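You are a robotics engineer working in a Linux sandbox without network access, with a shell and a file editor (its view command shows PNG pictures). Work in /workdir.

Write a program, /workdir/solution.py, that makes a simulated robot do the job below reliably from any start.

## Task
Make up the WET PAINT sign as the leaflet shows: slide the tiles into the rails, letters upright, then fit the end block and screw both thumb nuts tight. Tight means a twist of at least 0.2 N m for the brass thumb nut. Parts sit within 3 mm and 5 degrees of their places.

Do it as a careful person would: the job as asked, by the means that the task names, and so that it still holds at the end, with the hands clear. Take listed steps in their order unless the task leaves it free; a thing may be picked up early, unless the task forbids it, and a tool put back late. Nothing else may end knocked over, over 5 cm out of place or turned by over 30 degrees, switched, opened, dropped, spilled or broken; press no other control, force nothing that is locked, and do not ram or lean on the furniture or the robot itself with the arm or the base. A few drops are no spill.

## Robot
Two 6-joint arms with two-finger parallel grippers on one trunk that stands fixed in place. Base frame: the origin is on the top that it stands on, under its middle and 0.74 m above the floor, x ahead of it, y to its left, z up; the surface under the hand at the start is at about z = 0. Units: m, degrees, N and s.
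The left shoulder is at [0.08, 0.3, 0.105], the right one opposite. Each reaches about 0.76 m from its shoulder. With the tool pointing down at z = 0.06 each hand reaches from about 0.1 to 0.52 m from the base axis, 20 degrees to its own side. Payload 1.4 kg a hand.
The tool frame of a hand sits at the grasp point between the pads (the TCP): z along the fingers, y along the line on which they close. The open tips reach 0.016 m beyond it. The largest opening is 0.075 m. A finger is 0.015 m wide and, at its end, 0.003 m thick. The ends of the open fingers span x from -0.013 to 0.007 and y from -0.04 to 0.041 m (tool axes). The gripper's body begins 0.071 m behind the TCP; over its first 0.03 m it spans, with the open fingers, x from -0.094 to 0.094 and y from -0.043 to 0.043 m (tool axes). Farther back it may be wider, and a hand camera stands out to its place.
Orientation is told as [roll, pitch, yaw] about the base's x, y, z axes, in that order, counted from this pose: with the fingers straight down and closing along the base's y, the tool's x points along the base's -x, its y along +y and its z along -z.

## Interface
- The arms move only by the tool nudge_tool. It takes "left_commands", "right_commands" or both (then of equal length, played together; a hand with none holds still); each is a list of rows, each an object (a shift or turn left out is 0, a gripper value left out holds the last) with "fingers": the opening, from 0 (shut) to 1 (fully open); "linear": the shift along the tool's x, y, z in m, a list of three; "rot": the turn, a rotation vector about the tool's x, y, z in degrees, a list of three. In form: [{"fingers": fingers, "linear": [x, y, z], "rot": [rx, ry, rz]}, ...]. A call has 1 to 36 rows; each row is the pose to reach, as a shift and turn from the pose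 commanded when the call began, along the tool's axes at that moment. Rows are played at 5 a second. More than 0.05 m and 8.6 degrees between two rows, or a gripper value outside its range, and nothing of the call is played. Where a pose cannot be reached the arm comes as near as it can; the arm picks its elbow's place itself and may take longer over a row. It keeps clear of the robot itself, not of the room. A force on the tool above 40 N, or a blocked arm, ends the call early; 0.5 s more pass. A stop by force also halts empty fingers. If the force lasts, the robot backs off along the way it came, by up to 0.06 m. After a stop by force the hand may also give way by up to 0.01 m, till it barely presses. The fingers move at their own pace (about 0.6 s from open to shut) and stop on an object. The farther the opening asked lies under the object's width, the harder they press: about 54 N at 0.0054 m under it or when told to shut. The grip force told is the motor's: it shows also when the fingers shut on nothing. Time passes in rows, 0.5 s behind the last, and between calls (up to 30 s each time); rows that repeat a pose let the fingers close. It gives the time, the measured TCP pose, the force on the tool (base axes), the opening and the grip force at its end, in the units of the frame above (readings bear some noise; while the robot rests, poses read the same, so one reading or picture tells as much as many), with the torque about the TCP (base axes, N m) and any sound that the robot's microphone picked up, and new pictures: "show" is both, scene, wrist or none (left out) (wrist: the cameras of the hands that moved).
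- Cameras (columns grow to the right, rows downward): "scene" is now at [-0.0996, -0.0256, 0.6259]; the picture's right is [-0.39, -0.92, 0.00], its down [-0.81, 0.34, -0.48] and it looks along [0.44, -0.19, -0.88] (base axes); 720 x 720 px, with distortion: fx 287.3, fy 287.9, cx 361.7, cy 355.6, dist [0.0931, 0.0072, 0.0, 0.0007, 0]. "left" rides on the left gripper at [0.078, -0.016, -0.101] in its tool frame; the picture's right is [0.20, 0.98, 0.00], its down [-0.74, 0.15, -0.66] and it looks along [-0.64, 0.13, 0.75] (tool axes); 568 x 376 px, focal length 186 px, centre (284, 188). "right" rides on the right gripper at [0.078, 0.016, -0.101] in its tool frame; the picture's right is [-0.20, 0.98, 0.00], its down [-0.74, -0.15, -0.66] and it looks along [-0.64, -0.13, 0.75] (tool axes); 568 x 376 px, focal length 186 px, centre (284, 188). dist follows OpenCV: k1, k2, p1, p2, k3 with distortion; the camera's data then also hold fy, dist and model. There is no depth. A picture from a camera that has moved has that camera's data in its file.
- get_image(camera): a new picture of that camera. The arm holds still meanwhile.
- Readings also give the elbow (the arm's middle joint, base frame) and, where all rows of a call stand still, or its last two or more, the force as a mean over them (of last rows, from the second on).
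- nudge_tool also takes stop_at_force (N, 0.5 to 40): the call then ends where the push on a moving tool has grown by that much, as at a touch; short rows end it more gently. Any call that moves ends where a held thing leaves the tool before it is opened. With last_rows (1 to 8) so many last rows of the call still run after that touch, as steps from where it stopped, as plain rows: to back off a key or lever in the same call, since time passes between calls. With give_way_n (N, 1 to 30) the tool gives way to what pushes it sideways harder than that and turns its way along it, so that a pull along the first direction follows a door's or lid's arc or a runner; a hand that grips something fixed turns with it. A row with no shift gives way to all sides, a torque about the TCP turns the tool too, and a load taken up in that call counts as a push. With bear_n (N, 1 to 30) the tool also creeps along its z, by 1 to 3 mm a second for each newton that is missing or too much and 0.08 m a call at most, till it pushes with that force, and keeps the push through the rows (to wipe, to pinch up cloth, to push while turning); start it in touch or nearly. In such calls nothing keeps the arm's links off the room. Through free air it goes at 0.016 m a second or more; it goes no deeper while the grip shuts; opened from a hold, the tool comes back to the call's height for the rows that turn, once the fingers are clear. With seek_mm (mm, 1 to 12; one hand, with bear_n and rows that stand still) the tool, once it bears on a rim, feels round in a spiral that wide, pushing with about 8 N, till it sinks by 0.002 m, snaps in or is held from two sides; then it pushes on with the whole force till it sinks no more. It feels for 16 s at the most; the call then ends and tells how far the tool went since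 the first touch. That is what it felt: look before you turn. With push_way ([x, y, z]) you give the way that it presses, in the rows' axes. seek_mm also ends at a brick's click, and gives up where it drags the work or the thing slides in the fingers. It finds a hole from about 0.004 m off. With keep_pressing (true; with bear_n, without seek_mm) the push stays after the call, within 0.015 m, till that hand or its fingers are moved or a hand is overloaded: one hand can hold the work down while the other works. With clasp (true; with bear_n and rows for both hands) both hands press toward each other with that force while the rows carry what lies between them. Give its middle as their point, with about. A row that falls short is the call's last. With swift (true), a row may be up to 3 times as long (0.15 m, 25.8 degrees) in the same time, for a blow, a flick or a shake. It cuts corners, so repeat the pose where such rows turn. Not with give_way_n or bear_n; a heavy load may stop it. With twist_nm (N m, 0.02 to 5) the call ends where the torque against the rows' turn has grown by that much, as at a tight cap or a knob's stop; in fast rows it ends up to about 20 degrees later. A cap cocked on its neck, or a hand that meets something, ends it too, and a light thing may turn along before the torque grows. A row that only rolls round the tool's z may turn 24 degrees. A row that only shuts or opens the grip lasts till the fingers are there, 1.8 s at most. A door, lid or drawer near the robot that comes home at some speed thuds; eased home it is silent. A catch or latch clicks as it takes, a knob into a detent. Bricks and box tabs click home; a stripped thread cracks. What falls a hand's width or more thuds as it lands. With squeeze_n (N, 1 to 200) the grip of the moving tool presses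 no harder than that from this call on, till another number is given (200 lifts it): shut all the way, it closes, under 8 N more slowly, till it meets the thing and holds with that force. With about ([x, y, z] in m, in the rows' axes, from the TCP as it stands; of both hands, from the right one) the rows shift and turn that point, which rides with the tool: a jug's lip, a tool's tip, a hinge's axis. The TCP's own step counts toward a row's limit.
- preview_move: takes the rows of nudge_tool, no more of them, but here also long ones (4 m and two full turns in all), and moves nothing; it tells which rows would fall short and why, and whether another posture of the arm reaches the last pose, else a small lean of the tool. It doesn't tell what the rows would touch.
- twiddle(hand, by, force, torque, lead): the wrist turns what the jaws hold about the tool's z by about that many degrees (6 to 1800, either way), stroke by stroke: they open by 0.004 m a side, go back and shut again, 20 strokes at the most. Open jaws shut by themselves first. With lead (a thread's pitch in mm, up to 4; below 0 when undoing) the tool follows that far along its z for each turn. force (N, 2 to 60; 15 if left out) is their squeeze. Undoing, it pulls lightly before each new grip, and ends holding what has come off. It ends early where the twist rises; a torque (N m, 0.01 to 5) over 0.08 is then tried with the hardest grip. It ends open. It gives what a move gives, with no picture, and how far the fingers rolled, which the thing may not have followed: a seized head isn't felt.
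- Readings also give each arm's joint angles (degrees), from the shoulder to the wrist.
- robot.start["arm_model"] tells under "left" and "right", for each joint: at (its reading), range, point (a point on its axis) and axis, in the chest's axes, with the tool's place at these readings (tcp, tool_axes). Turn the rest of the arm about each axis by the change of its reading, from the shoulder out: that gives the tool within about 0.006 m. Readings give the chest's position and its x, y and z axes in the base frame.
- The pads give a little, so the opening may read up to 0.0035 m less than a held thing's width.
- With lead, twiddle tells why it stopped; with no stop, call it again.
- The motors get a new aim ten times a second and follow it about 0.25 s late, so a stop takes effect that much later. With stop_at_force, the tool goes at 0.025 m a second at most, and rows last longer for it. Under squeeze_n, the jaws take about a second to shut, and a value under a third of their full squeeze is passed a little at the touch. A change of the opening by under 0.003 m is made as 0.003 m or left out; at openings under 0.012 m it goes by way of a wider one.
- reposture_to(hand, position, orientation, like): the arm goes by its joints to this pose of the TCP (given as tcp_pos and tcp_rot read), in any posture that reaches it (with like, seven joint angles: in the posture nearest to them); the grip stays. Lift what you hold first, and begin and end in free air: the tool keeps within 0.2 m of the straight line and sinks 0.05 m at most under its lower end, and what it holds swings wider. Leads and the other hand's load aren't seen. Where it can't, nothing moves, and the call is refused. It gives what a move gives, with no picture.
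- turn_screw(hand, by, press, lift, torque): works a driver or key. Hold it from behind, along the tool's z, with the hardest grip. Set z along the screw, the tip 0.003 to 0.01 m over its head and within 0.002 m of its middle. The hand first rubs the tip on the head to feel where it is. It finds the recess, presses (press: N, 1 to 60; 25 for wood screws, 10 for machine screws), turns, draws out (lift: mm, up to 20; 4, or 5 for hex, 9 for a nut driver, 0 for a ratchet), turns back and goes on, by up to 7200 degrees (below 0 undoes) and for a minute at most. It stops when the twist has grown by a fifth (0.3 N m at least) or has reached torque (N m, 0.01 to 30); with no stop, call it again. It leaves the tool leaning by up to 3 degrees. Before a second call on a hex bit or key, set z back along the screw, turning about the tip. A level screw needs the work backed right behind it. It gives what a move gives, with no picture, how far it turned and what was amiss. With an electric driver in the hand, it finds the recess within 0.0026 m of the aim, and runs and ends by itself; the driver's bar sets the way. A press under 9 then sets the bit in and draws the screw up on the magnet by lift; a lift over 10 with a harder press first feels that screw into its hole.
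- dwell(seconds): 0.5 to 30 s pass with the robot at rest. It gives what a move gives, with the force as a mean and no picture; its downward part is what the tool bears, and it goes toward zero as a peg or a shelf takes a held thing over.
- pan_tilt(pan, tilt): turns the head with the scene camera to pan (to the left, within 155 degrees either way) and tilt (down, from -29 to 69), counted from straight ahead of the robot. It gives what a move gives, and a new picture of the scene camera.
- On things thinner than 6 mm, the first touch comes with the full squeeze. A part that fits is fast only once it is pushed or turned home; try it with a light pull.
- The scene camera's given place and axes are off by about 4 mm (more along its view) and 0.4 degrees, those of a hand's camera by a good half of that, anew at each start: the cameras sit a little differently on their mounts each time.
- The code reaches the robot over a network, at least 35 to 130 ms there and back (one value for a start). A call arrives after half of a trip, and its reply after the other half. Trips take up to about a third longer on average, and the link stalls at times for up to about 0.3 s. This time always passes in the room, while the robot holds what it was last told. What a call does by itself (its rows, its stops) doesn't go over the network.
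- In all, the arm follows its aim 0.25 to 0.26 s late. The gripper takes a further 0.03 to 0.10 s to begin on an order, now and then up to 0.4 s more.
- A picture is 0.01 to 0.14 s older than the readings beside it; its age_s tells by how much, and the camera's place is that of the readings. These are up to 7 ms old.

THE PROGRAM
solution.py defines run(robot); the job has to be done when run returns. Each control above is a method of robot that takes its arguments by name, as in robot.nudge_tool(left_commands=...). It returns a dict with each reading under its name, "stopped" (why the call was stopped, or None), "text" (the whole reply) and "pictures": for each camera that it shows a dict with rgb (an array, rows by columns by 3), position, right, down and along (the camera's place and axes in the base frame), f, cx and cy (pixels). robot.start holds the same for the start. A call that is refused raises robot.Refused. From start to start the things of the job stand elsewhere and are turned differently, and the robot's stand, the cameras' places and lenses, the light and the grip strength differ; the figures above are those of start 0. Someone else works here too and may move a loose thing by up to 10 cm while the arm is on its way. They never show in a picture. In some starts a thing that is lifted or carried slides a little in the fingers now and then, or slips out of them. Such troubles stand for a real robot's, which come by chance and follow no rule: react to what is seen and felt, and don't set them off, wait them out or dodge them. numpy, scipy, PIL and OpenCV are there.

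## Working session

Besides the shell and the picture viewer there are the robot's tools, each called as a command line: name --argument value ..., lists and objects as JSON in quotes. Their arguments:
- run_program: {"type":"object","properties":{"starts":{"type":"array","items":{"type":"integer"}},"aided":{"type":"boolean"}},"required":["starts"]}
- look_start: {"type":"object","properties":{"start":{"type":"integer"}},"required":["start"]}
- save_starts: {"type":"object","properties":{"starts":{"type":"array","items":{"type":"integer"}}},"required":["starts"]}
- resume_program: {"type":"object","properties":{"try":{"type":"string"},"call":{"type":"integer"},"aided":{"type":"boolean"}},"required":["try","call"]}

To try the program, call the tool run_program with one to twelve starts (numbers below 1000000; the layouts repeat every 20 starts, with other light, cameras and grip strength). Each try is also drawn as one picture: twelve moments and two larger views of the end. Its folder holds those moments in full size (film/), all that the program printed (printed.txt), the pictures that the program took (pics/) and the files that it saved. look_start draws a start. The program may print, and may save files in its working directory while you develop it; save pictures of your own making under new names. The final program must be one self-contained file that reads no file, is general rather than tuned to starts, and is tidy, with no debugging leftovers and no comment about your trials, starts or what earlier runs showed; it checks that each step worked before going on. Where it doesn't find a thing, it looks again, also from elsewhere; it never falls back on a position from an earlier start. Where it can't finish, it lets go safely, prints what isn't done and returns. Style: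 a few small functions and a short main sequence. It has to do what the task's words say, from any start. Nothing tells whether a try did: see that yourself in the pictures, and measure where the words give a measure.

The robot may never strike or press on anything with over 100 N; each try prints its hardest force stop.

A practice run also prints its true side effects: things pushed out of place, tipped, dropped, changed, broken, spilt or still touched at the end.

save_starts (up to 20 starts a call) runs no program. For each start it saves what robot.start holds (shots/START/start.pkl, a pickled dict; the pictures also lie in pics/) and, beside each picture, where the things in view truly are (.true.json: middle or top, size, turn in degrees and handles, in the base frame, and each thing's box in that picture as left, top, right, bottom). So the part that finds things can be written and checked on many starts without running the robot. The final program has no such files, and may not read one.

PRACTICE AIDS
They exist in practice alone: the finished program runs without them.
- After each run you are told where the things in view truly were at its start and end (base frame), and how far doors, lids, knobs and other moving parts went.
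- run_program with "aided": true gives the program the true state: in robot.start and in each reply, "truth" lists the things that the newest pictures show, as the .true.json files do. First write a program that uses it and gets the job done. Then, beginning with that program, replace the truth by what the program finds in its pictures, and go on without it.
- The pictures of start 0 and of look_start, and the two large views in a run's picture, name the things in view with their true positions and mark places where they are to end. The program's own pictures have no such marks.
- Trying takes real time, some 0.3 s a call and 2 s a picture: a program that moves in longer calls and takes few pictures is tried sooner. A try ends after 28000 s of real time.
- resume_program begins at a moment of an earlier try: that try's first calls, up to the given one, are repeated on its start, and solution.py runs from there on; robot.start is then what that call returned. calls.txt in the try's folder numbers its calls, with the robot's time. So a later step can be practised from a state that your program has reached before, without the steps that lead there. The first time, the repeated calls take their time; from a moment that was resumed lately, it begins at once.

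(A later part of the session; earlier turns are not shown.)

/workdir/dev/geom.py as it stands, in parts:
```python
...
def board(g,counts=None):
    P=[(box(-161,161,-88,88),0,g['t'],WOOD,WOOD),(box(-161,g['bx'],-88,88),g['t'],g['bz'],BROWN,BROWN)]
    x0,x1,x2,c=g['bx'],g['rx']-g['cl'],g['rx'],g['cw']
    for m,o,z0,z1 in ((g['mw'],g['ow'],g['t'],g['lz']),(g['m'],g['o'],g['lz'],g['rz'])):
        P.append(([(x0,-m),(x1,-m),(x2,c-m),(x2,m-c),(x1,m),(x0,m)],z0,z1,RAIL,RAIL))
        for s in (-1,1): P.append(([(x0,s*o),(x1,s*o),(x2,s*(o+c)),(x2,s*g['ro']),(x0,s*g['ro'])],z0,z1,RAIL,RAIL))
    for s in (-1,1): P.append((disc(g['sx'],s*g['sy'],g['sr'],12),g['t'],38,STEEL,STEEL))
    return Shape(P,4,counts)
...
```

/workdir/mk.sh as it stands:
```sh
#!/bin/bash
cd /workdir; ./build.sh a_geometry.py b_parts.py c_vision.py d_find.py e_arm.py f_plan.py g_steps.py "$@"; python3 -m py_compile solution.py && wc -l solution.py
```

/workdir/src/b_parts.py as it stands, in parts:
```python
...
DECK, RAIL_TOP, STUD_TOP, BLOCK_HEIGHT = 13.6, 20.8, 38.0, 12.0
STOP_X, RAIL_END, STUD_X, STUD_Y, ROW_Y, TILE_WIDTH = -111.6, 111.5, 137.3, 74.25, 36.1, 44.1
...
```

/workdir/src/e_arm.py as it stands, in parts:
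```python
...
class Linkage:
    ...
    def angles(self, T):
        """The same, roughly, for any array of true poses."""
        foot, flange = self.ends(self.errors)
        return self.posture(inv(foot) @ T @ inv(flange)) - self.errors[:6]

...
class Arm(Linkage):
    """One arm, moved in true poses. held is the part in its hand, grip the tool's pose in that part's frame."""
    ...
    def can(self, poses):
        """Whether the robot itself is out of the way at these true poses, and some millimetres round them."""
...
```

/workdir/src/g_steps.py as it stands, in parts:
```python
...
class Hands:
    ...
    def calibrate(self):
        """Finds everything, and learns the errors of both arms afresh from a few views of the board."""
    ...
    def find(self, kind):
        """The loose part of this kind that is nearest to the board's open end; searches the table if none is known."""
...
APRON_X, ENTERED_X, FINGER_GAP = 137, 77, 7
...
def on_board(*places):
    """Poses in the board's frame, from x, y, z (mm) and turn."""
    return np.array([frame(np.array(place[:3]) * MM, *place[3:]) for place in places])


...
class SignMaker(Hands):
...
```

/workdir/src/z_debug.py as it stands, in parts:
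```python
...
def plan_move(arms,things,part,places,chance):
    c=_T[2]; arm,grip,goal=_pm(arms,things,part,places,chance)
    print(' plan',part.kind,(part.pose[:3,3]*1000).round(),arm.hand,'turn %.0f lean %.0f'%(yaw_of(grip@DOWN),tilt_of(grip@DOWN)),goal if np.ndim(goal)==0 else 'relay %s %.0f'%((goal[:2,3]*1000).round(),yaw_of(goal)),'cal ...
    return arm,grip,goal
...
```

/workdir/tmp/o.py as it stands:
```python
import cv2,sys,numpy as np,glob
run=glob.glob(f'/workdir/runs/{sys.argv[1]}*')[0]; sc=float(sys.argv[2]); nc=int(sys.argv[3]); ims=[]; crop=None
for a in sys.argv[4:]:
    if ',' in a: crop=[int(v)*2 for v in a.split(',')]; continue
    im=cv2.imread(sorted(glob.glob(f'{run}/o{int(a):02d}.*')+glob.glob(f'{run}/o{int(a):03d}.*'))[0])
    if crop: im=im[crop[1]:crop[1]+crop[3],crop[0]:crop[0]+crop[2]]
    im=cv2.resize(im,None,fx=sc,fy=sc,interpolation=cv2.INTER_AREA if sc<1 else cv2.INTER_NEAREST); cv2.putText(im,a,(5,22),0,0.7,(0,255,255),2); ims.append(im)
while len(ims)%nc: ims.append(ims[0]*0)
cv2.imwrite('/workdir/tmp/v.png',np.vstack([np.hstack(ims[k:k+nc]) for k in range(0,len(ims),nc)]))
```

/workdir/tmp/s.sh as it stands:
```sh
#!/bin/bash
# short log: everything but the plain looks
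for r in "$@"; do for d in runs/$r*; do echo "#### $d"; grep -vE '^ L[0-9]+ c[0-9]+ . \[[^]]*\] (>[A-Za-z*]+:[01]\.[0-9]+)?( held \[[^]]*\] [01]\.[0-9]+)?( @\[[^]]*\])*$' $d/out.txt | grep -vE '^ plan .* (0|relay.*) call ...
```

run_program --starts '[42,43,49]'

```text
start 42: the program ran to its end; ended at 1457 s after 780 calls; force stops 0; side effects: none; picture: runs/018_start42/film.png
truly, at the start (base frame, m): railed sign board middle [0.362, -0.144, 0.019], turned -104.0 degrees; diamond tile middle [0.45, 0.154, 0.011], turned -95.0 degrees; letter w tile middle [0.396, -0.449, 0.011], turned -76.0 degrees; letter e tile middle [0.371, 0.251, 0.011], turned -95.0 degrees; letter t tile middle [0.278, 0.169, 0.011], turned -95.0 degrees; diamond tile middle [0.331, -0.543, 0.011], turned -76.0 degrees; letter p tile middle [0.286, 0.258, 0.011], turned -95.0 degrees; letter a tile middle [0.414, -0.521, 0.011], turned -76.0 degrees; letter i tile middle [0.457, 0.244, 0.011], turned -95.0 degrees; letter n tile middle [0.364, 0.162, 0.011], turned -95.0 degrees; letter t tile middle [0.312, -0.47, 0.011], turned -76.0 degrees; end block middle [0.379, -0.61, 0.01], turned -76.0 degrees; brass thumb nut middle [0.27, -0.362, 0.007], turned -42.0 degrees; brass thumb nut middle [0.144, -0.313, 0.007], turned -163.0 degrees; tile tray middle [0.368, 0.206, 0.007], turned -95.0 degrees; end block tray middle [0.332, -0.546, 0.007], turned -76.0 degrees
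truly, at the end (base frame, m): railed sign board middle [0.365, -0.146, 0.019], turned -102.0 degrees; diamond tile middle [0.381, -0.239, 0.021], turned -102.0 degrees; letter w tile middle [0.41, -0.11, 0.021], turned -102.0 degrees; letter e tile middle [0.4, -0.153, 0.021], turned -102.0 degrees; letter t tile middle [0.311, -0.223, 0.021], turned -102.0 degrees; diamond tile middle [0.42, -0.067, 0.021], turned -102.0 degrees; letter p tile middle [0.349, -0.051, 0.021], turned -102.0 degrees; letter a tile middle [0.34, -0.094, 0.021], turned -102.0 degrees; letter i tile middle [0.33, -0.137, 0.021], turned -102.0 degrees; letter n tile middle [0.32, -0.18, 0.021], turned -102.0 degrees; letter t tile middle [0.391, -0.196, 0.021], turned -102.0 degrees; end block middle [0.336, -0.28, 0.02], turned -102.0 degrees; brass thumb nut middle [0.408, -0.295, 0.033], turned -1.0 degrees; brass thumb nut middle [0.264, -0.263, 0.033], turned 167.0 degrees; end block tray middle [0.332, -0.546, 0.007], turned -76.0 degrees; orange t-shirt middle [0.297, -0.79, 0.035], its own corners (two of the hem, then the upper outer ends) [[0.216, -0.785, 0.002], [0.292, -0.767, 0.001], [0.313, -0.888, 0.001], [0.236, -0.717, 0.003]], the middle of its top edge [0.389, -0.843, 0.002], 17% lying open

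start 43: the program ran to its end; ended at 1301 s after 1408 calls; force stops 0; side effects: none; picture: runs/018_start43/film.png
truly, at the start (base frame, m): railed sign board middle [0.3, 0.074, 0.019], turned -148.0 degrees; diamond tile middle [0.424, 0.416, 0.011], turned -88.0 degrees; letter w tile middle [0.46, -0.195, 0.011], turned -81.0 degrees; letter e tile middle [0.335, 0.503, 0.011], turned -88.0 degrees; letter t tile middle [0.252, 0.411, 0.011], turned -88.0 degrees; diamond tile middle [0.387, -0.282, 0.011], turned -81.0 degrees; letter p tile middle [0.249, 0.501, 0.011], turned -88.0 degrees; letter a tile middle [0.472, -0.269, 0.011], turned -81.0 degrees; letter i tile middle [0.421, 0.506, 0.011], turned -88.0 degrees; letter n tile middle [0.338, 0.413, 0.011], turned -88.0 degrees; letter t tile middle [0.375, -0.208, 0.011], turned -81.0 degrees; end block middle [0.428, -0.354, 0.01], turned -81.0 degrees; brass thumb nut middle [0.253, -0.116, 0.007], turned 81.0 degrees; brass thumb nut middle [0.069, -0.171, 0.007], turned -136.0 degrees; end block tray middle [0.387, -0.285, 0.007], turned -81.0 degrees; tile tray middle [0.336, 0.458, 0.007], turned -88.0 degrees
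truly, at the end (base frame, m): railed sign board middle [0.3, 0.074, 0.019], turned -148.0 degrees; diamond tile middle [0.245, -0.003, 0.021], turned -148.0 degrees; letter w tile middle [0.357, 0.067, 0.021], turned -148.0 degrees; letter e tile middle [0.319, 0.044, 0.021], turned -148.0 degrees; letter t tile middle [0.207, 0.059, 0.021], turned -148.0 degrees; diamond tile middle [0.394, 0.09, 0.021], turned -148.0 degrees; letter p tile middle [0.356, 0.152, 0.021], turned -148.0 degrees; letter a tile middle [0.319, 0.129, 0.021], turned -148.0 degrees; letter i tile middle [0.281, 0.106, 0.021], turned -148.0 degrees; letter n tile middle [0.244, 0.083, 0.021], turned -148.0 degrees; letter t tile middle [0.282, 0.021, 0.021], turned -148.0 degrees; end block middle [0.184, 0.003, 0.02], turned 32.0 degrees; brass thumb nut middle [0.223, -0.06, 0.033], turned 82.0 degrees; brass thumb nut middle [0.069, -0.171, 0.007], turned -136.0 degrees; orange t-shirt middle [0.297, -0.54, 0.035], its own corners (two of the hem, then the upper outer ends) [[0.216, -0.535, 0.002], [0.292, -0.517, 0.001], [0.313, -0.638, 0.001], [0.236, -0.467, 0.003]], the middle of its top edge [0.389, -0.593, 0.002], 17% lying open; tile tray middle [0.336, 0.458, 0.007], turned -88.0 degrees

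start 49: the program ran to its end; ended at 900 s after 371 calls; force stops 0; side effects: none; picture: runs/018_start49/film.png
truly, at the start (base frame, m): railed sign board middle [0.279, 0.121, 0.019], turned -5.0 degrees; diamond tile middle [0.437, 0.405, 0.011], turned -81.0 degrees; letter w tile middle [0.465, -0.187, 0.011], turned -85.0 degrees; letter e tile middle [0.338, 0.481, 0.011], turned -81.0 degrees; letter t tile middle [0.267, 0.379, 0.011], turned -81.0 degrees; diamond tile middle [0.386, -0.269, 0.011], turned -85.0 degrees; letter p tile middle [0.253, 0.467, 0.011], turned -81.0 degrees; letter a tile middle [0.471, -0.262, 0.011], turned -85.0 degrees; letter i tile middle [0.423, 0.494, 0.011], turned -81.0 degrees; letter n tile middle [0.352, 0.392, 0.011], turned -81.0 degrees; letter t tile middle [0.38, -0.194, 0.011], turned -85.0 degrees; end block middle [0.421, -0.343, 0.01], turned -85.0 degrees; brass thumb nut middle [0.267, -0.191, 0.011], turned -125.0 degrees; brass thumb nut middle [0.12, -0.132, 0.007], turned -35.0 degrees; end block tray middle [0.386, -0.272, 0.007], turned -85.0 degrees; tile tray middle [0.345, 0.436, 0.007], turned -81.0 degrees
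truly, at the end (base frame, m): railed sign board middle [0.279, 0.121, 0.019], turned -5.0 degrees; diamond tile middle [0.307, 0.155, 0.021], turned -4.0 degrees; letter w tile middle [0.358, 0.15, 0.021], turned -5.0 degrees; letter e tile middle [0.412, 0.351, 0.015], turned 101.0 degrees; letter t tile middle [0.267, 0.379, 0.011], turned -81.0 degrees; diamond tile middle [0.386, -0.269, 0.011], turned -85.0 degrees; letter p tile middle [0.253, 0.467, 0.011], turned -81.0 degrees; letter a tile middle [0.471, -0.262, 0.011], turned -85.0 degrees; letter i tile middle [0.423, 0.494, 0.011], turned -81.0 degrees; letter n tile middle [0.352, 0.392, 0.011], turned -81.0 degrees; letter t tile middle [0.38, -0.194, 0.011], turned -85.0 degrees; end block middle [0.421, -0.343, 0.01], turned -85.0 degrees; brass thumb nut middle [0.267, -0.191, 0.011], turned -125.0 degrees; brass thumb nut middle [0.12, -0.132, 0.007], turned -35.0 degrees; orange t-shirt middle [0.297, -0.54, 0.035], its own corners (two of the hem, then the upper outer ends) [[0.216, -0.535, 0.002], [0.292, -0.517, 0.001], [0.313, -0.638, 0.001], [0.236, -0.467, 0.003]], the middle of its top edge [0.389, -0.593, 0.002], 17% lying open; tile tray middle [0.345, 0.436, 0.007], turned -81.0 degrees
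```

```bash
cd /workdir && tmp/s.sh 018_start42 | head -70; tmp/s.sh 018_start49 | head -70
```

```text
#### runs/018_start42
== finding the parts t=0 call [0]
 S1 board[363, -143, 0]:0.92 tray:0.47 tray:0.83 *:0.97 A:0.98 T:0.98 W:0.93 N:0.99 *:1.00 T:0.95 E:0.94 I:0.97 P:0.98 nut[144, -311, 0]:0.77 nut[270, -360, 0]:0.74 block[378, -608, 4]:0.91
 L2 c5 l [ 1.6  7.8 -0.   1.8  1.7  1. ] >board:0.98 *:0.44 T:0.14 nut:0.44
 L5 c13 r [ 0.9 -1.5  4.7 -1.  -0.4  3. ] >board:0.83 A:0.16 W:0.07 N:0.43 T:0.03 E:0.49 P:0.10
 L6 c15 r [-0.3 -0.4 -2.3 -0.2 -0.3  0.3] *:0.03 A:0.33 W:0.36
 cal left [-0.2  0.5  0.3  2.2 -1.   0.6] [11.9  4.8 -0.4  0.2 -0.6  0. ] lens [-3.1 -1.2  2.3  0.1 -0.2 -0.2] 0.94
 cal right [ 0.4  0.8  0.  -0.8  0.9 -2.7] [-3.3  1.7  7.  -0.   0.1  0.1] lens [-1.1 -0.4 -6.5  0.1  0.   0.2] 0.85
   settle left [ 0.3 -0.6  1.6 -0.1 -0.1  0.1] 4
== pushing *WET* home t=306 call [171]
 L41 c186 l [-0.5 -0.1  0.1 -0.1 -0.1 -0.1] board:0.48 >P:0.99
 L42 c188 l [ 0.4  0.8 -0.3 -0.1  0.   0.1] board:0.28 >P:0.96
 L44 c204 r [-0.6 -0.1  0.4  0.  -0.   0. ] >P:1.00 block:0.42
 L45 c206 r [ 0.7  0.1 -0.3 -0.   0.   0. ] >P:1.00 block:0.41
   settle left [-1.4  0.8 -0.9 -0.   0.2  0.1] 4
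   settle left [ 1.   0.4  1.2  0.2 -0.   0.2] 4
 L65 c314 r [-0.6  0.3  0.2  0.1 -0.   0. ] >N:1.00 block:0.14
 L66 c316 r [ 0.9 -0.3 -0.1 -0.1  0.1 -0. ] >N:0.99 block:0.12
 L73 c357 r [-0.2 -0.2  0.2  0.  -0.  -0. ] >T:1.00 block:0.09
 L74 c359 r [ 0.1  0.4 -0.1 -0.   0.1  0. ] >T:1.00 block:0.12
== pushing PAINT home t=661 call [381]
== the end block t=672 call [390]
 L80 c394 r [ 0.3 -0.3  0.2  0.2  0.1  0.1] board:0.40 >block:0.69
   settle left [-0.9 -0.8 -0.2 -0.   0.4  0. ] 12
   settle left [-1.2 -0.1 -0.8  0.1  0.4 -0. ] 12
== a thumb nut t=723 call [441]
 L86 c445 r [-0.5  2.6  0.9  0.1 -0.1  0.2] board:0.37 >nut:0.76
 L87 c447 r [ 0.1  0.1 -0.2 -0.   0.  -0. ] board:0.40 >nut:0.76
   settle left [ 1.9  0.4  1.4  0.  -0.4  0.1] 12
 strokes right lean 0 [195.  -3.]
   settle left [ 0.2  0.   1.5 -0.1 -0.1  0. ] 4
   !! call 569 ['stopped in row 26 (right hand): the torque grew by the amount asked; the commanded pose is now the measured one']
  wring 0.52
== a thumb nut t=1081 call [586]
 plan nut [ 144. -313.    0.] right turn 120 lean 16 10 calls 36
   settle left [-0.6  1.5 -0.5  0.3  0.2  0.1] 4
   settle left [-0.1 -0.9  1.4 -0.1  0.2 -0.1] 5
 strokes right lean 0 [165.   5.]
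   !! call 760 ['stopped in row 12 (right hand): the torque grew by the amount asked; the commanded pose is now the measured one']
  wring 0.50
The sign is made up.
END t=1458 calls 780 real 1126
#### runs/018_start49
== finding the parts t=0 call [0]
 S1 board[279, 115, 0]:0.65 tray:0.70 tray:0.52 *:0.88 A:0.71 T:0.88 W:0.82 T:0.94 N:0.98 *:0.93 P:0.95 E:0.90 I:0.99 nut[120, -135, 0]:0.75 nut[267, -194, 4]:0.76 block[423, -346, 4]:0.75
 L2 c5 l [0.4 1.2 0.5 1.9 3.1 0.3] >board:0.88 *:0.23 nut:0.44
 L3 c7 l [-1.2 -1.3  2.2  0.6  0.3 -0.2] W:0.50 *:0.02 P:0.02 E:0.05 I:0.03
 L5 c13 r [-1.2 -6.9 -0.6 -0.  -0.3  1.3] >board:0.82 A:0.01
 L7 c17 r [ 0.5  0.4  0.9  0.2 -0.5 -0. ] board:0.30 nut:0.08
 cal left [-0.   0.7  0.3  3.  -1.1  0.1] [12.5 -1.6  1.5  0.  -0.1  0. ] lens [ 0.3 -0.6  1.5  0.  -0.  -0.1] 0.83
 cal right [ 0.3 -0.1  0.1  0.1 -0.4 -0.9] [ 1.7 -7.  -1.4 -0.3 -0.5  0.1] lens [1.6 0.4 2.9 0.1 0.1 0.3] 0.93
 plan W [ 465. -193.    4.] right turn 90 lean 0 relay [300. -40.] 0 calls 12
tile 2 of *WET*: no hand reaches the place
 S16 board[278, 114, 0]:0.64 *:0.84 tray:0.65 tray:0.47 *:0.84 A:0.81 T:0.90 W:0.57 T:0.94 N:0.95 P:0.91 E:0.93 I:0.96 nut[119, -135, 0]:0.75 nut[265, -194, 4]:0.76 block[420, -346, 4]:0.73
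tile 2 of *WET*: no hand reaches the place
 S17 board[280, 117, 0]:0.67 *:0.83 tray:0.72 tray:0.50 *:0.87 A:0.92 T:0.89 W:0.26 T:0.86 N:0.95 P:0.97 E:0.69 I:1.00 nut[122, -134, 0]:0.76 nut[269, -193, 4]:0.76 block[425, -345, 4]:0.94
tile 2 of *WET*: no hand reaches the place
 S18 board[279, 116, 0]:0.69 *:0.90 tray:0.62 tray:0.54 *:0.86 A:0.75 T:0.86 W:0.55 T:0.91 N:0.98 P:0.97 E:0.91 I:0.98 nut[120, -135, 0]:0.75 nut[267, -194, 4]:0.76 block[423, -346, 4]:0.79
 plan W [301. -38.   0.] right turn 90 lean 8 relay [300. -40.] 0 calls 14
 plan W [301. -40.   0.] left turn -90 lean 8 relay [240. -20.] 90 calls 13
 L24 c170 l [-1.  -1.3  0.4 -0.1  0.3 -0.1] *:0.34 N:0.35 I:0.53 held [ 1.4  1.8 -1.3  0.2 -0.2  0.1] 0.95
 L25 c177 l [ 0.3  0.4 -0.   0.1  0.   0. ] *:0.47 >W:0.98 T:0.28 N:0.27 E:0.52 I:0.38
 L26 c179 l [ 0.2 -0.2  0.2 -0.  -0.  -0. ] >W:0.98 N:0.23 I:0.52
tile 3 of *WET*: no hand reaches the place
 S30 board[278, 115, 0]:0.58 *:0.90 W:0.87 tray:0.62 tray:0.46 *:0.81 A:0.74 T:0.90 T:0.95 N:0.95 P:0.87 E:0.94 I:0.91 nut[119, -135, 0]:0.75 nut[265, -194, 4]:0.76 block[420, -345, 4]:0.69
   effort 1
   !! call 222 ['stopped in row 10 (left hand): the held thing left the tool; the commanded pose is now the measured one']
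tile 3 of *WET*: a part slipped out of the left hand
 S33 board[280, 117, 0]:0.68 *:0.83 W:0.82 tray:0.65 tray:0.50 *:0.97 A:0.92 T:0.93 T:0.82 N:0.91 P:0.96 I:0.96 nut[122, -134, 0]:0.73 nut[269, -193, 4]:0.76 block[425, -345, 4]:0.79 E:0.05
   effort 1
   effort 2
 L34 c230 l FAIL[ 0.2  1.1 -0.4  0.2 -0.   0. ] board:0.06 N:0.01 P:0.01
tile 3 of *WET*: the E is not where it was
 S35 board[279, 116, 0]:0.67 *:0.76 W:0.83 tray:0.65 tray:0.57 *:0.84 A:0.78 T:0.88 T:0.94 N:0.97 P:0.97 I:0.98 nut[120, -135, 0]:0.75 nut[267, -193, 4]:0.76 block[423, -346, 4]:0.79
 L37 c239 r [-1.   0.5  0.7  0.6 -0.1  0.1] T:0.07 P:0.46 nut:0.12
 L39 c245 r [-0.7 -0.5  0.3  0.2 -0.1 -0.2] nut:0.27
tile 3 of *WET*: no E part is to be found
 S46 board[278, 115, 0]:0.63 *:0.94 W:0.89 tray:0.65 tray:0.43 *:0.79 A:0.70 T:0.90 T:0.96 N:0.94 P:0.89 I:0.92 nut[119, -135, 0]:0.75 nut[265, -194, 4]:0.76 block[420, -346, 4]:0.67
 L47 c267 l [-3.3 -3.5  0.7  1.   3.5  0.3] >board:0.78 *:0.09 nut:0.41 block:0.14
 L48 c269 l [ 1.  -2.4  3.   0.2  0.5 -0.1] I:0.02
 L50 c274 r [-2.6 -8.8  1.   0.3 -0.2  1.4] >board:0.75 N:0.33 nut:0.02
 L52 c278 r [-0.   1.   1.7  0.1 -0.5  0.1] board:0.13 nut:0.02
 cal left [-0.   0.8  0.2  3.1 -1.3 -0. ] [ 9.9 -3.5  1.  -0.1 -0.2  0. ] lens [ 0.3 -0.6  1.5  0.  -0.  -0.1] 0.83
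 cal right [ 0.3 -0.3  0.2 -0.  -0.7 -1.1] [ -0.2 -10.4  -0.4  -0.4  -0.4   0.1] lens [1.6 0.4 2.9 0.1 0.1 0.3] 0.93
 L53 c282 r [-0.5 -1.8  0.1  0.3 -0.4 -0.1] nut:0.52
 L54 c284 r [-1.9 -2.   1.2  0.4 -0.3  0.1] T:0.07 P:0.18 nut:0.27
 L56 c290 r [ 0.2 -0.8 -0.1  0.1 -0.1 -0.1] nut:0.48
tile 3 of *WET*: no E part is to be found
 S63 board[280, 117, 0]:0.72 *:0.82 W:0.83 tray:0.65 tray:0.50 *:0.98 A:0.95 T:0.88 T:0.86 N:0.91 P:0.95 I:0.97 nut[122, -134, 0]:0.76 nut[269, -192, 4]:0.76 block[425, -345, 4]:0.88
 L65 c315 r [-0.3  0.   0.7  0.4 -0.   0.1] board:0.04 T:0.07 P:0.46 nut:0.23
 L67 c321 r [ 1.2  0.4 -0.2  0.1 -0.2 -0.2] nut:0.40
tile 3 of *WET*: no E part is to be found
 S74 board[279, 116, 0]:0.71 *:0.78 W:0.83 tray:0.65 tray:0.62 *:0.84 A:0.74 T:0.90 T:0.94 N:0.95 P:0.96 I:0.97 nut[121, -135, 0]:0.75 nut[267, -194, 4]:0.76 block[423, -346, 4]:0.83
 L75 c344 r [-0.9  0.7 -0.5 -0.1 -0.1 -0.1] nut:0.54
 L76 c346 r [-0.6  0.1  0.6  0.3 -0.   0.1] board:0.04 T:0.07 P:0.46 nut:0.35
 L78 c352 r [ 0.9  0.3 -0.3  0.1 -0.1 -0.1] nut:0.45
tile 3 of *WET*: no E part is to be found
Not done: tile 3 of *WET* and what follows it.
END t=900 calls 371 real 632
```

```bash
cd /workdir && tmp/s.sh 018_start43 | grep -v '^ L' | head -50 | cut -c1-170; python3 tmp/o.py 018_start49 0.6 2 33 35; cp tmp/v.png tmp/m0.png; python3 tmp/o.py 018_start49 0.76 2 32 34; python3 -c "
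import cv2,numpy as np
a=cv2.imread('/workdir/tmp/m0.png'); b=cv2.imread('/workdir/tmp/v.png'); w=min(a.shape[1],b.shape[1]); cv2.imwrite('/workdir/tmp/v.png',np.vstack([a[:,:w],b[:,:w]]))"
```

```text
#### runs/018_start43
== finding the parts t=0 call [0]
 S1 board[300, 72, 0]:0.98 tray:0.72 tray:0.78 *:0.90 A:0.92 T:0.98 W:0.98 T:0.98 N:0.98 *:0.94 P:0.92 E:0.96 I:0.97 nut[68, -174, 0]:0.76 nut[252, -119, 0]:0.77 block[42
 cal left [-0.2  0.6  0.3  3.1 -0.1  1.7] [14.1 -1.1  0.2  0.2 -0.2  0.1] lens [ 0.3  1.5  4.  -0.  -0.1 -0.3] 0.83
 cal right [ 0.3  0.2 -0.4 -6.2  1.5 -2.5] [-27.7   0.7   0.6  -0.4  -0.5   0.1] lens [ 0.6  1.1 -3.   0.1  0.1  0.3] 0.94
== pushing *WET* home t=269 call [137]
   settle left [ 1.8  0.1 -0.3 -0.  -0.5 -0. ] 2
   effort 1
   effort 2
tile 2 of PAINT: the A is not where it was
 S44 board[299, 73, 0]:0.96 P:0.80 tray:0.72 tray:0.00 A:0.96 T:0.95 N:0.93 I:0.90 nut[67, -173, 0]:0.76 nut[252, -118, 0]:0.77 block[427, -356, 4]:0.79
   settle left [-0.7  0.8 -5.4  0.2  0.   0.1] 4
tile 2 of PAINT: the fingers do not get down beside the A
 S50 board[301, 72, 0]:0.96 P:0.86 tray:0.80 tray:0.75 A:0.99 N:0.98 T:0.94 I:0.98 nut[69, -175, 0]:0.76 nut[254, -119, 0]:0.75 block[430, -358, 4]:0.99
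== pushing PAINT home t=602 call [322]
   settle left [ 1.6  0.5  0.5  0.3 -0.4  0. ] 2
== the end block t=614 call [332]
 plan block [ 430. -358.    4.] right turn 90 lean 0 relay [ 160. -220.] 0 calls 11
 plan block [ 161. -218.    0.] right turn 90 lean 0 1 calls 2
== a thumb nut t=688 call [388]
 strokes right lean 0 [285.  87.]
   !! call 504 ['stopped in row 25 (right hand): the torque grew by the amount asked; the commanded pose is now the measured one']
  wring 0.49
== a thumb nut t=1033 call [521]
a thumb nut: no hand reaches the place
 S100 board[299, 73, 0]:0.93 tray:0.88 tray:0.00 nut[67, -173, 0]:0.76
a thumb nut: no hand reaches the place
 S101 board[300, 72, 0]:0.91 tray:0.80 tray:0.75 nut[69, -175, 0]:0.76
a thumb nut: no hand reaches the place
 S102 board[299, 72, 0]:0.92 tray:0.68 tray:0.70 nut[68, -175, 0]:0.76
a thumb nut: no hand reaches the place
 S103 board[299, 73, 0]:0.93 tray:0.80 tray:0.00 nut[67, -173, 0]:0.76
 cal left [-0.   0.9  0.1  3.1 -0.1  1.8] [14.1 -1.1  1.8  0.1 -0.1  0. ] lens [-0.3  1.5  3.5 -0.  -0.1 -0.3] 0.86
 cal right [ 0.4  0.1 -0.5 -6.2  1.7 -2.2] [-28.5   0.6   1.2  -0.4  -0.3   0.1] lens [ 0.6  1.1 -3.   0.1  0.1  0.3] 0.94
 plan nut [  67. -173.    0.] right turn -120 lean 24 relay [160. 140.] 90 calls 80
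   !! call 1132 ["right hand out of reach, approached as far as the arm can: row 1 (row 1: the arm would meet the robot's body; short by 0.004 m and 0.0 degrees)"]
   !! call 1134 ["right hand out of reach, approached as far as the arm can: row 1 (row 1: the arm would meet the robot's body; short by 0.006 m and 0.0 degrees)"]
   !! call 1135 ["right hand out of reach, approached as far as the arm can: row 1 (row 1: the arm would meet the robot's body; short by 0.006 m and 0.0 degrees)"]
   !! call 1136 ["right hand out of reach, approached as far as the arm can: row 1 (row 1: the arm would meet the robot's body; short by 0.006 m and 0.0 degrees)"]
   !! call 1137 ["right hand out of reach, approached as far as the arm can: row 1 (row 1: the arm would meet the robot's body; short by 0.006 m and 0.0 degrees)"]
   !! call 1138 ["right hand out of reach, approached as far as the arm can: row 1 (row 1: the arm would meet the robot's body; short by 0.007 m and 0.0 degrees)"]
   !! call 1139 ["right hand out of reach, approached as far as the arm can: row 1 (row 1: the arm would meet the robot's body; short by 0.007 m and 0.0 degrees)"]
   !! call 1140 ["right hand out of reach, approached as far as the arm can: row 1 (row 1: the arm would meet the robot's body; short by 0.006 m and 0.0 degrees)"]
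   !! call 1141 ["right hand out of reach, approached as far as the arm can: row 1 (row 1: the arm would meet the robot's body; short by 0.007 m and 0.0 degrees)"]
   settle left [ -0.5   1.3 -23.5   0.2   0.2   0.1] 8
   !! call 1142 ["right hand out of reach, approached as far as the arm can: row 1 (row 1: the arm would meet the robot's body; short by 0.006 m and 0.0 degrees)"]
   !! call 1143 ["right hand out of reach, approached as far as the arm can: row 1 (row 1: the arm would meet the robot's body; short by 0.006 m and 0.0 degrees)"]
   !! call 1144 ["right hand out of reach, approached as far as the arm can: row 1 (row 1: the arm would meet the robot's body; short by 0.006 m and 0.0 degrees)"]
   !! call 1145 ["right hand out of reach, approached as far as the arm can: row 1 (row 1: the arm would meet the robot's body; short by 0.006 m and 0.0 degrees)"]
   !! call 1146 ["right hand out of reach, approached as far as the arm can: row 1 (row 1: the arm would meet the robot's body; short by 0.006 m and 0.0 degrees)"]
```

View /workdir/tmp/v.png

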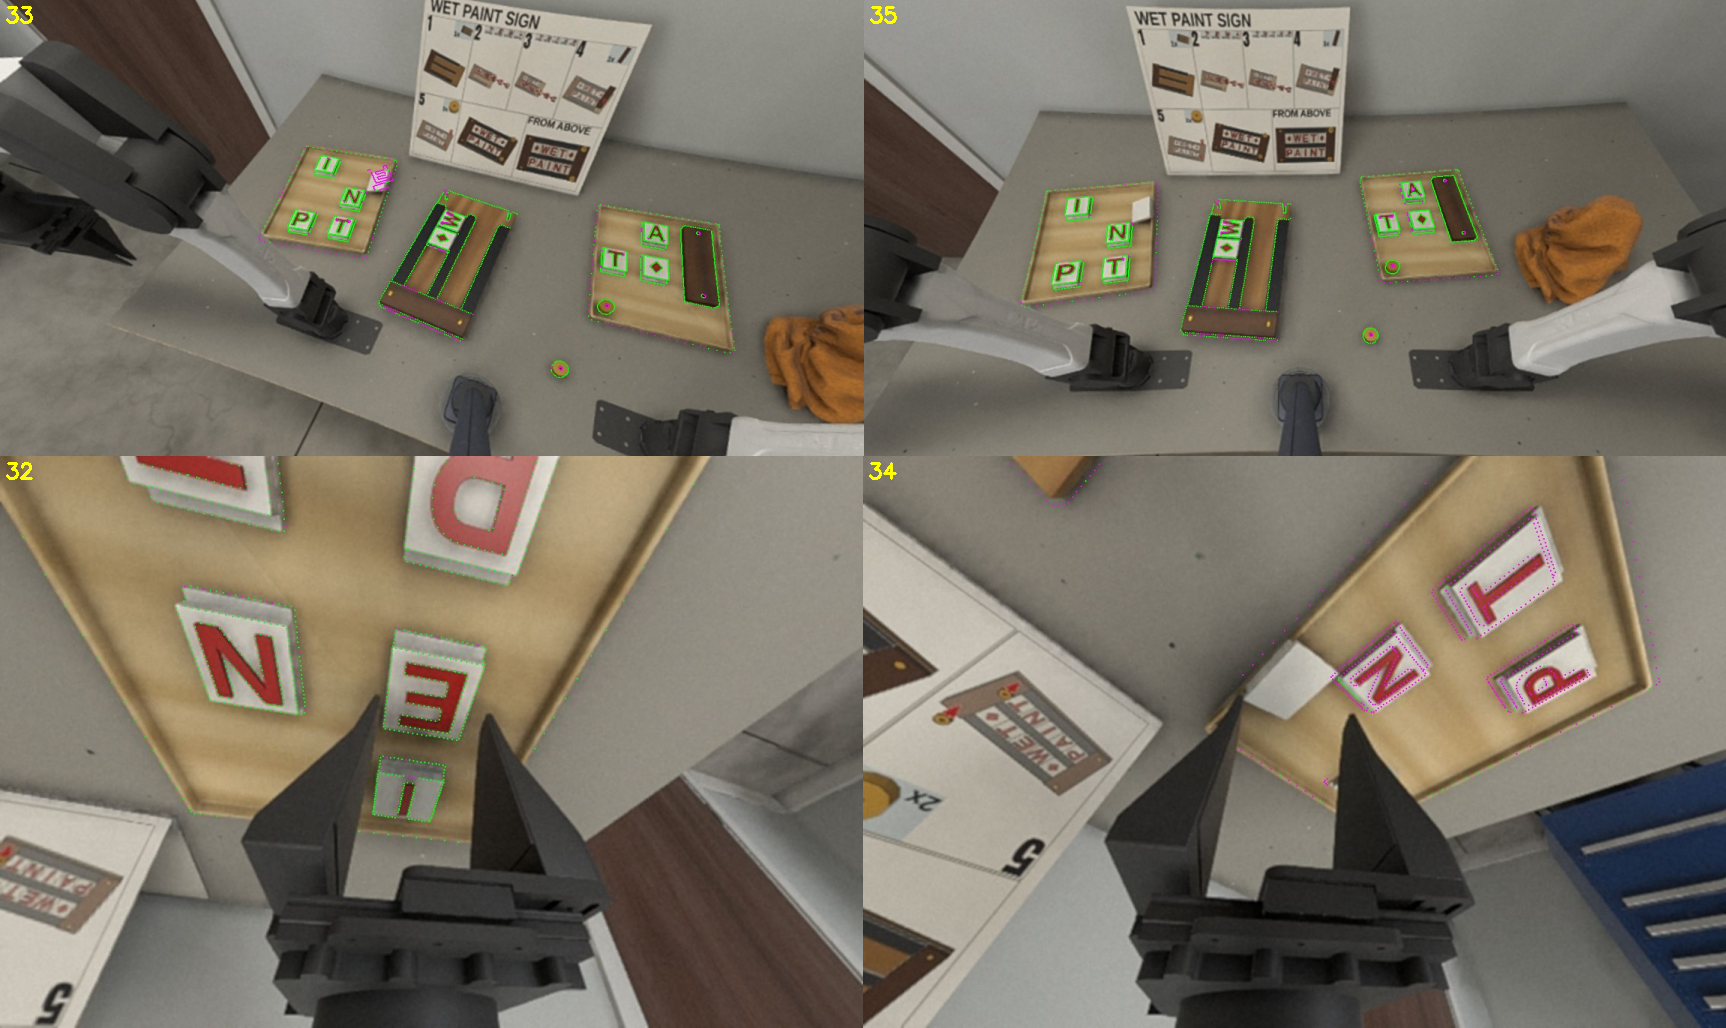

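```bash
cd /workdir && ls runs/018_start49 | grep -v '^o' ; sed -n 1,3p runs/018_start49/calls.txt | cut -c1-300; sed -n 60,110p runs/018_start49/calls.txt | cut -c1-70 | awk '{printf "%s | ", $0} END {print ""}' | cut -c1-1500; cat src/x_prev.py
```

```text
calls.pkl
calls.txt
film
film.png
pics
printed.txt
solution.py
1 6.4 s nudge_tool
2 12.9 s nudge_tool
3 14.0 s pan_tilt
60 132.8 s nudge_tool | 61 133.6 s nudge_tool | 62 134.5 s nudge_tool | 63 135.8 s nudge_tool | 64 136.7 s nudge_tool | 65 137.5 s nudge_tool | 66 138.3 s nudge_tool | 67 139.8 s nudge_tool | 68 140.8 s nudge_tool | 69 145.7 s nudge_tool | 70 145.8 s get_image | 71 148.7 s nudge_tool | 72 149.8 s nudge_tool | 73 151.0 s nudge_tool | 74 158.8 s nudge_tool | 75 160.4 s nudge_tool | 76 160.5 s preview_move | 77 160.6 s preview_move | 78 160.8 s preview_move | 79 160.9 s preview_move | 80 161.0 s preview_move | 81 161.1 s preview_move | 82 161.2 s preview_move | 83 161.3 s preview_move | 84 161.4 s preview_move | 85 161.5 s preview_move | 86 161.6 s preview_move | 87 161.7 s preview_move | 88 163.1 s pan_tilt | 89 169.8 s preview_move | 90 169.9 s preview_move | 91 170.1 s preview_move | 92 170.2 s preview_move | 93 170.3 s preview_move | 94 170.4 s preview_move | 95 170.5 s preview_move | 96 170.6 s preview_move | 97 170.7 s preview_move | 98 170.8 s preview_move | 99 170.9 s preview_move | 100 171.0 s preview_move | 101 172.6 s pan_tilt | 102 179.2 s preview_move | 103 179.3 s preview_move | 104 179.4 s preview_move | 105 179.5 s preview_move | 106 179.6 s preview_move | 107 179.8 s preview_move | 108 179.9 s preview_move | 109 180.0 s preview_move | 110 180.1 s preview_move | 
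import time
np.set_printoptions(precision=2,suppress=True,linewidth=200)
def run(robot):
    L,R=Arm(robot,'left'),Arm(robot,'right')
    L.travel(frame((.1,.53,.13),80)@DOWN,.12)
    R.travel(frame((.26,-.2,.08),25)@DOWN,.1)
    def prev(T):
        r=robot.preview_move(right_commands=[R.row(raised(T,.04)),R.row(T)]); return r
    r=prev(frame((.3,-.1,.03),30)@DOWN); print({k:v for k,v in r.items()})
    r=prev(frame((.05,-.02,.03),90)@DOWN); print({k:v for k,v in r.items()})
    r=prev(frame((.13,-.3,.02),0)@DOWN); print({k:v for k,v in r.items()})
    t0=time.time()
    for roll in (-100,-50,0,50,100):
        print('mast roll',roll)
        for x in (.2,.16,.12,.08):
            s=''
            for y in (.1,.06,.02,-.02,-.06,-.1):
                sw=np.degrees(np.arctan2(y+.3,x-.06)); t=prev(frame((x,y,.035),sw+roll)@DOWN)['text']
                s+=' X' if 'short' in t and 'none' not in t.lower() and 'no row' not in t.lower() else ' .'
            print(x,s)
    print(time.time()-t0)
    for roll in (-100,-50,0,50,100):
        for rad in (.14,.12,.1,.08,.06):
            print(roll,rad,prev(frame((.06+rad,-.3,.02),roll)@DOWN)['text'][:200].replace('\n',' | '))
```

```bash
cd /workdir && cat > src/z_t.py <<'E'

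def _run(robot):
    m=SignMaker(robot); m.calibrate(); can=Arm.can
    def c(self,poses):
        pm=robot._r.preview_move; txt=[]
        class P:
            def preview_move(s,**k): r=pm(**k); txt.append(r['text']); return r
        old=self.robot; self.robot=P(); ok=can(self,poses); self.robot=old
        print(self.hand,ok,np.degrees(self.angles(poses[-1])),poses[-1][:3,3]*1000,txt[0][:330].replace('\n','|')); return ok
    Arm.can=c
    try: plan_move(m.arms,m.bench.things,m.find('W'),m.bench.board.pose@on_board((APRON_X, ROW_Y, DECK + 15), (APRON_X, ROW_Y, DECK), (77, ROW_Y, DECK))[None],m.chance)
    except Trouble as e: print(e)
    print(np.degrees(m.arms[0].limits).T)
E
./mk.sh z_debug.py z_t.py
```

```text
1464 solution.py
```

resume_program --try "018_start49" --call 75

```text
start 49: the program ran to its end; ended at 229 s after 31 calls; force stops 0; side effects: none; picture: runs/019_start49/film.png
truly, at the start (base frame, m): railed sign board middle [0.279, 0.121, 0.019], turned -5.0 degrees; diamond tile middle [0.437, 0.405, 0.011], turned -81.0 degrees; letter w tile middle [0.465, -0.187, 0.011], turned -85.0 degrees; letter e tile middle [0.338, 0.481, 0.011], turned -81.0 degrees; letter t tile middle [0.267, 0.379, 0.011], turned -81.0 degrees; diamond tile middle [0.386, -0.269, 0.011], turned -85.0 degrees; letter p tile middle [0.253, 0.467, 0.011], turned -81.0 degrees; letter a tile middle [0.471, -0.262, 0.011], turned -85.0 degrees; letter i tile middle [0.423, 0.494, 0.011], turned -81.0 degrees; letter n tile middle [0.352, 0.392, 0.011], turned -81.0 degrees; letter t tile middle [0.38, -0.194, 0.011], turned -85.0 degrees; end block middle [0.421, -0.343, 0.01], turned -85.0 degrees; brass thumb nut middle [0.267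, -0.191, 0.011], turned -125.0 degrees; brass thumb nut middle [0.12, -0.132, 0.007], turned -35.0 degrees; end block tray middle [0.386, -0.272, 0.007], turned -85.0 degrees; tile tray middle [0.345, 0.436, 0.007], turned -81.0 degrees
truly, at the end (base frame, m): railed sign board middle [0.279, 0.121, 0.019], turned -5.0 degrees; diamond tile middle [0.355, 0.151, 0.021], turned -5.0 degrees; letter w tile middle [0.301, -0.034, 0.007], turned -1.0 degrees; letter e tile middle [0.338, 0.481, 0.011], turned -81.0 degrees; letter t tile middle [0.267, 0.379, 0.011], turned -81.0 degrees; diamond tile middle [0.386, -0.269, 0.011], turned -85.0 degrees; letter p tile middle [0.253, 0.467, 0.011], turned -81.0 degrees; letter a tile middle [0.471, -0.262, 0.011], turned -85.0 degrees; letter i tile middle [0.423, 0.494, 0.011], turned -81.0 degrees; letter n tile middle [0.352, 0.392, 0.011], turned -81.0 degrees; letter t tile middle [0.38, -0.194, 0.011], turned -85.0 degrees; end block middle [0.421, -0.343, 0.01], turned -85.0 degrees; brass thumb nut middle [0.267, -0.191, 0.011], turned -125.0 degrees; brass thumb nut middle [0.12, -0.132, 0.007], turned -35.0 degrees; orange t-shirt middle [0.297, -0.54, 0.035], its own corners (two of the hem, then the upper outer ends) [[0.216, -0.535, 0.002], [0.292, -0.517, 0.001], [0.313, -0.638, 0.001], [0.236, -0.467, 0.003]], the middle of its top edge [0.389, -0.593, 0.002], 17% lying open; tile tray middle [0.345, 0.436, 0.007], turned -81.0 degrees
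```

```bash
cd /workdir && grep -v '^ L' runs/019_start49/out.txt | cut -c1-420 | head -24
```

```text
 S1 board[279, 115, 0]:0.67 tray:0.72 tray:0.50 *:0.83 A:0.72 T:0.88 W:0.57 *[353, 146, 14]:0.63 T:0.92 N:0.95 P:0.96 E:0.90 I:0.96 nut[120, -135, 0]:0.76 nut[266, -194, 4]:0.76 block[423, -346, 4]:0.79
 cal left [-0.   0.7  0.2  3.1 -1.1  0. ] [12.4 -0.7  1.4 -0.  -0.1  0. ] lens [ 0.5 -0.6  1.8  0.  -0.  -0.1] 0.83
 cal right [ 0.2 -0.   0.1 -0.2 -0.6 -1. ] [ 0.5 -7.3  0.  -0.4 -0.4  0.1] lens [1.1 0.3 3.4 0.1 0.1 0.3] 0.91
left True [ 59.1  41.9  70.1  64.5  90.8 -31.3] [300.4 -38.8  20.5] left hand would fall short: row 5 (row 5: joint 6 at its end (1 is at the shoulder); short by 0.107 m and 203.0 degrees; another posture of the arm reaches the last pose)
left False [ 34.9  18.6 103.1  54.9  91.1 -59.7] [356.9 147.3  34.2] left hand would fall short: row 5, 6, 7, 8, 9, 10, 11, 12, 13, 14, 15, 16, 17 (row 5: joint 6 at its end (1 is at the shoulder); short by 0.083 m and 168.0 degrees; another posture of the arm reaches the last pose)
left True [ 57.3  34.4  81.7  53.7  86.5 -32.9] [300.4 -36.6  20.3] left hand would fall short: row 5 (row 5: joint 6 at its end (1 is at the shoulder); short by 0.105 m and 200.0 degrees; another posture of the arm reaches the last pose)
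left False [ 31.1  14.8 107.1  51.2  84.  -63.3] [357.1 149.5  34. ] left hand would fall short: row 5, 6, 7, 8, 9, 10, 11, 12, 13, 14, 15, 16, 17 (row 5: joint 6 at its end (1 is at the shoulder); short by 0.081 m and 165.0 degrees; another posture of the arm reaches the last pose)
left True [ 60.7  50.8  56.4  76.3  94.8 -29.5] [300.4 -41.1  20.3] left hand would fall short: row 5 (row 5: joint 6 at its end (1 is at the shoulder); short by 0.109 m and 206.0 degrees; another posture of the arm reaches the last pose)
left False [ 38.4  23.1  98.8  59.2  97.7 -55.9] [356.7 145.1  34. ] left hand would fall short: row 5, 6, 7, 8, 9, 10, 11, 12, 13, 14, 15, 16, 17 (row 5: joint 6 at its end (1 is at the shoulder); short by 0.086 m and 171.0 degrees; another posture of the arm reaches the last pose)
left True [ 55.3  27.9  92.1  43.4  81.7 -34.2] [300.4 -34.4  19.9] left hand would fall short: row 5 (row 5: joint 6 at its end (1 is at the shoulder); short by 0.102 m and 197.0 degrees; another posture of the arm reaches the last pose)
left False [ 26.9  11.8 110.7  47.9  76.4 -67. ] [357.3 151.7  33.6] left hand would fall short: row 5, 6, 7, 8, 9, 10, 11, 12, 13, 14, 15, 16, 17 (row 5: joint 6 at its end (1 is at the shoulder); short by 0.08 m and 161.0 degrees; another posture of the arm reaches the last pose)
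left True [ 53.   22.3 101.5  33.3  76.6 -35. ] [300.4 -32.3  19.1] left hand would fall short: row 5 (row 5: joint 6 at its end (1 is at the shoulder); short by 0.1 m and 192.0 degrees; another posture of the arm reaches the last pose)
left False [ 22.5   9.8 113.9  45.2  68.5 -70.7] [357.4 153.8  32.8] left hand would fall short: row 5, 6, 7, 8, 9, 10, 11, 12, 13, 14, 15, 16, 17 (row 5: joint 6 at its end (1 is at the shoulder); short by 0.08 m and 157.0 degrees; another posture of the arm reaches the last pose)
right False [ 40.4  10.1 120.5  27.3  66.5 -42.9] [300.3 -47.3  18.1] right hand would fall short: row 5, 6, 7, 8, 9, 10, 11, 12, 13 (row 5: joint 6 at its end (1 is at the shoulder); short by 0.069 m and 178.0 degrees; another posture of the arm reaches the last pose)
left False [ 50.6  17.6 110.4  23.   71.  -35.4] [300.5 -30.4  18.1] left hand would fall short: row 5, 6, 7, 8, 9, 10, 11, 12, 13 (row 5: joint 6 at its end (1 is at the shoulder); short by 0.099 m and 186.0 degrees; another posture of the arm reaches the last pose)
no hand reaches the place
[[-148.  -88.   29.  -88.    2. -118.]
 [ 173.  118.  175.   88.  178.  118.]]
END t=228 calls 19 real 35
```

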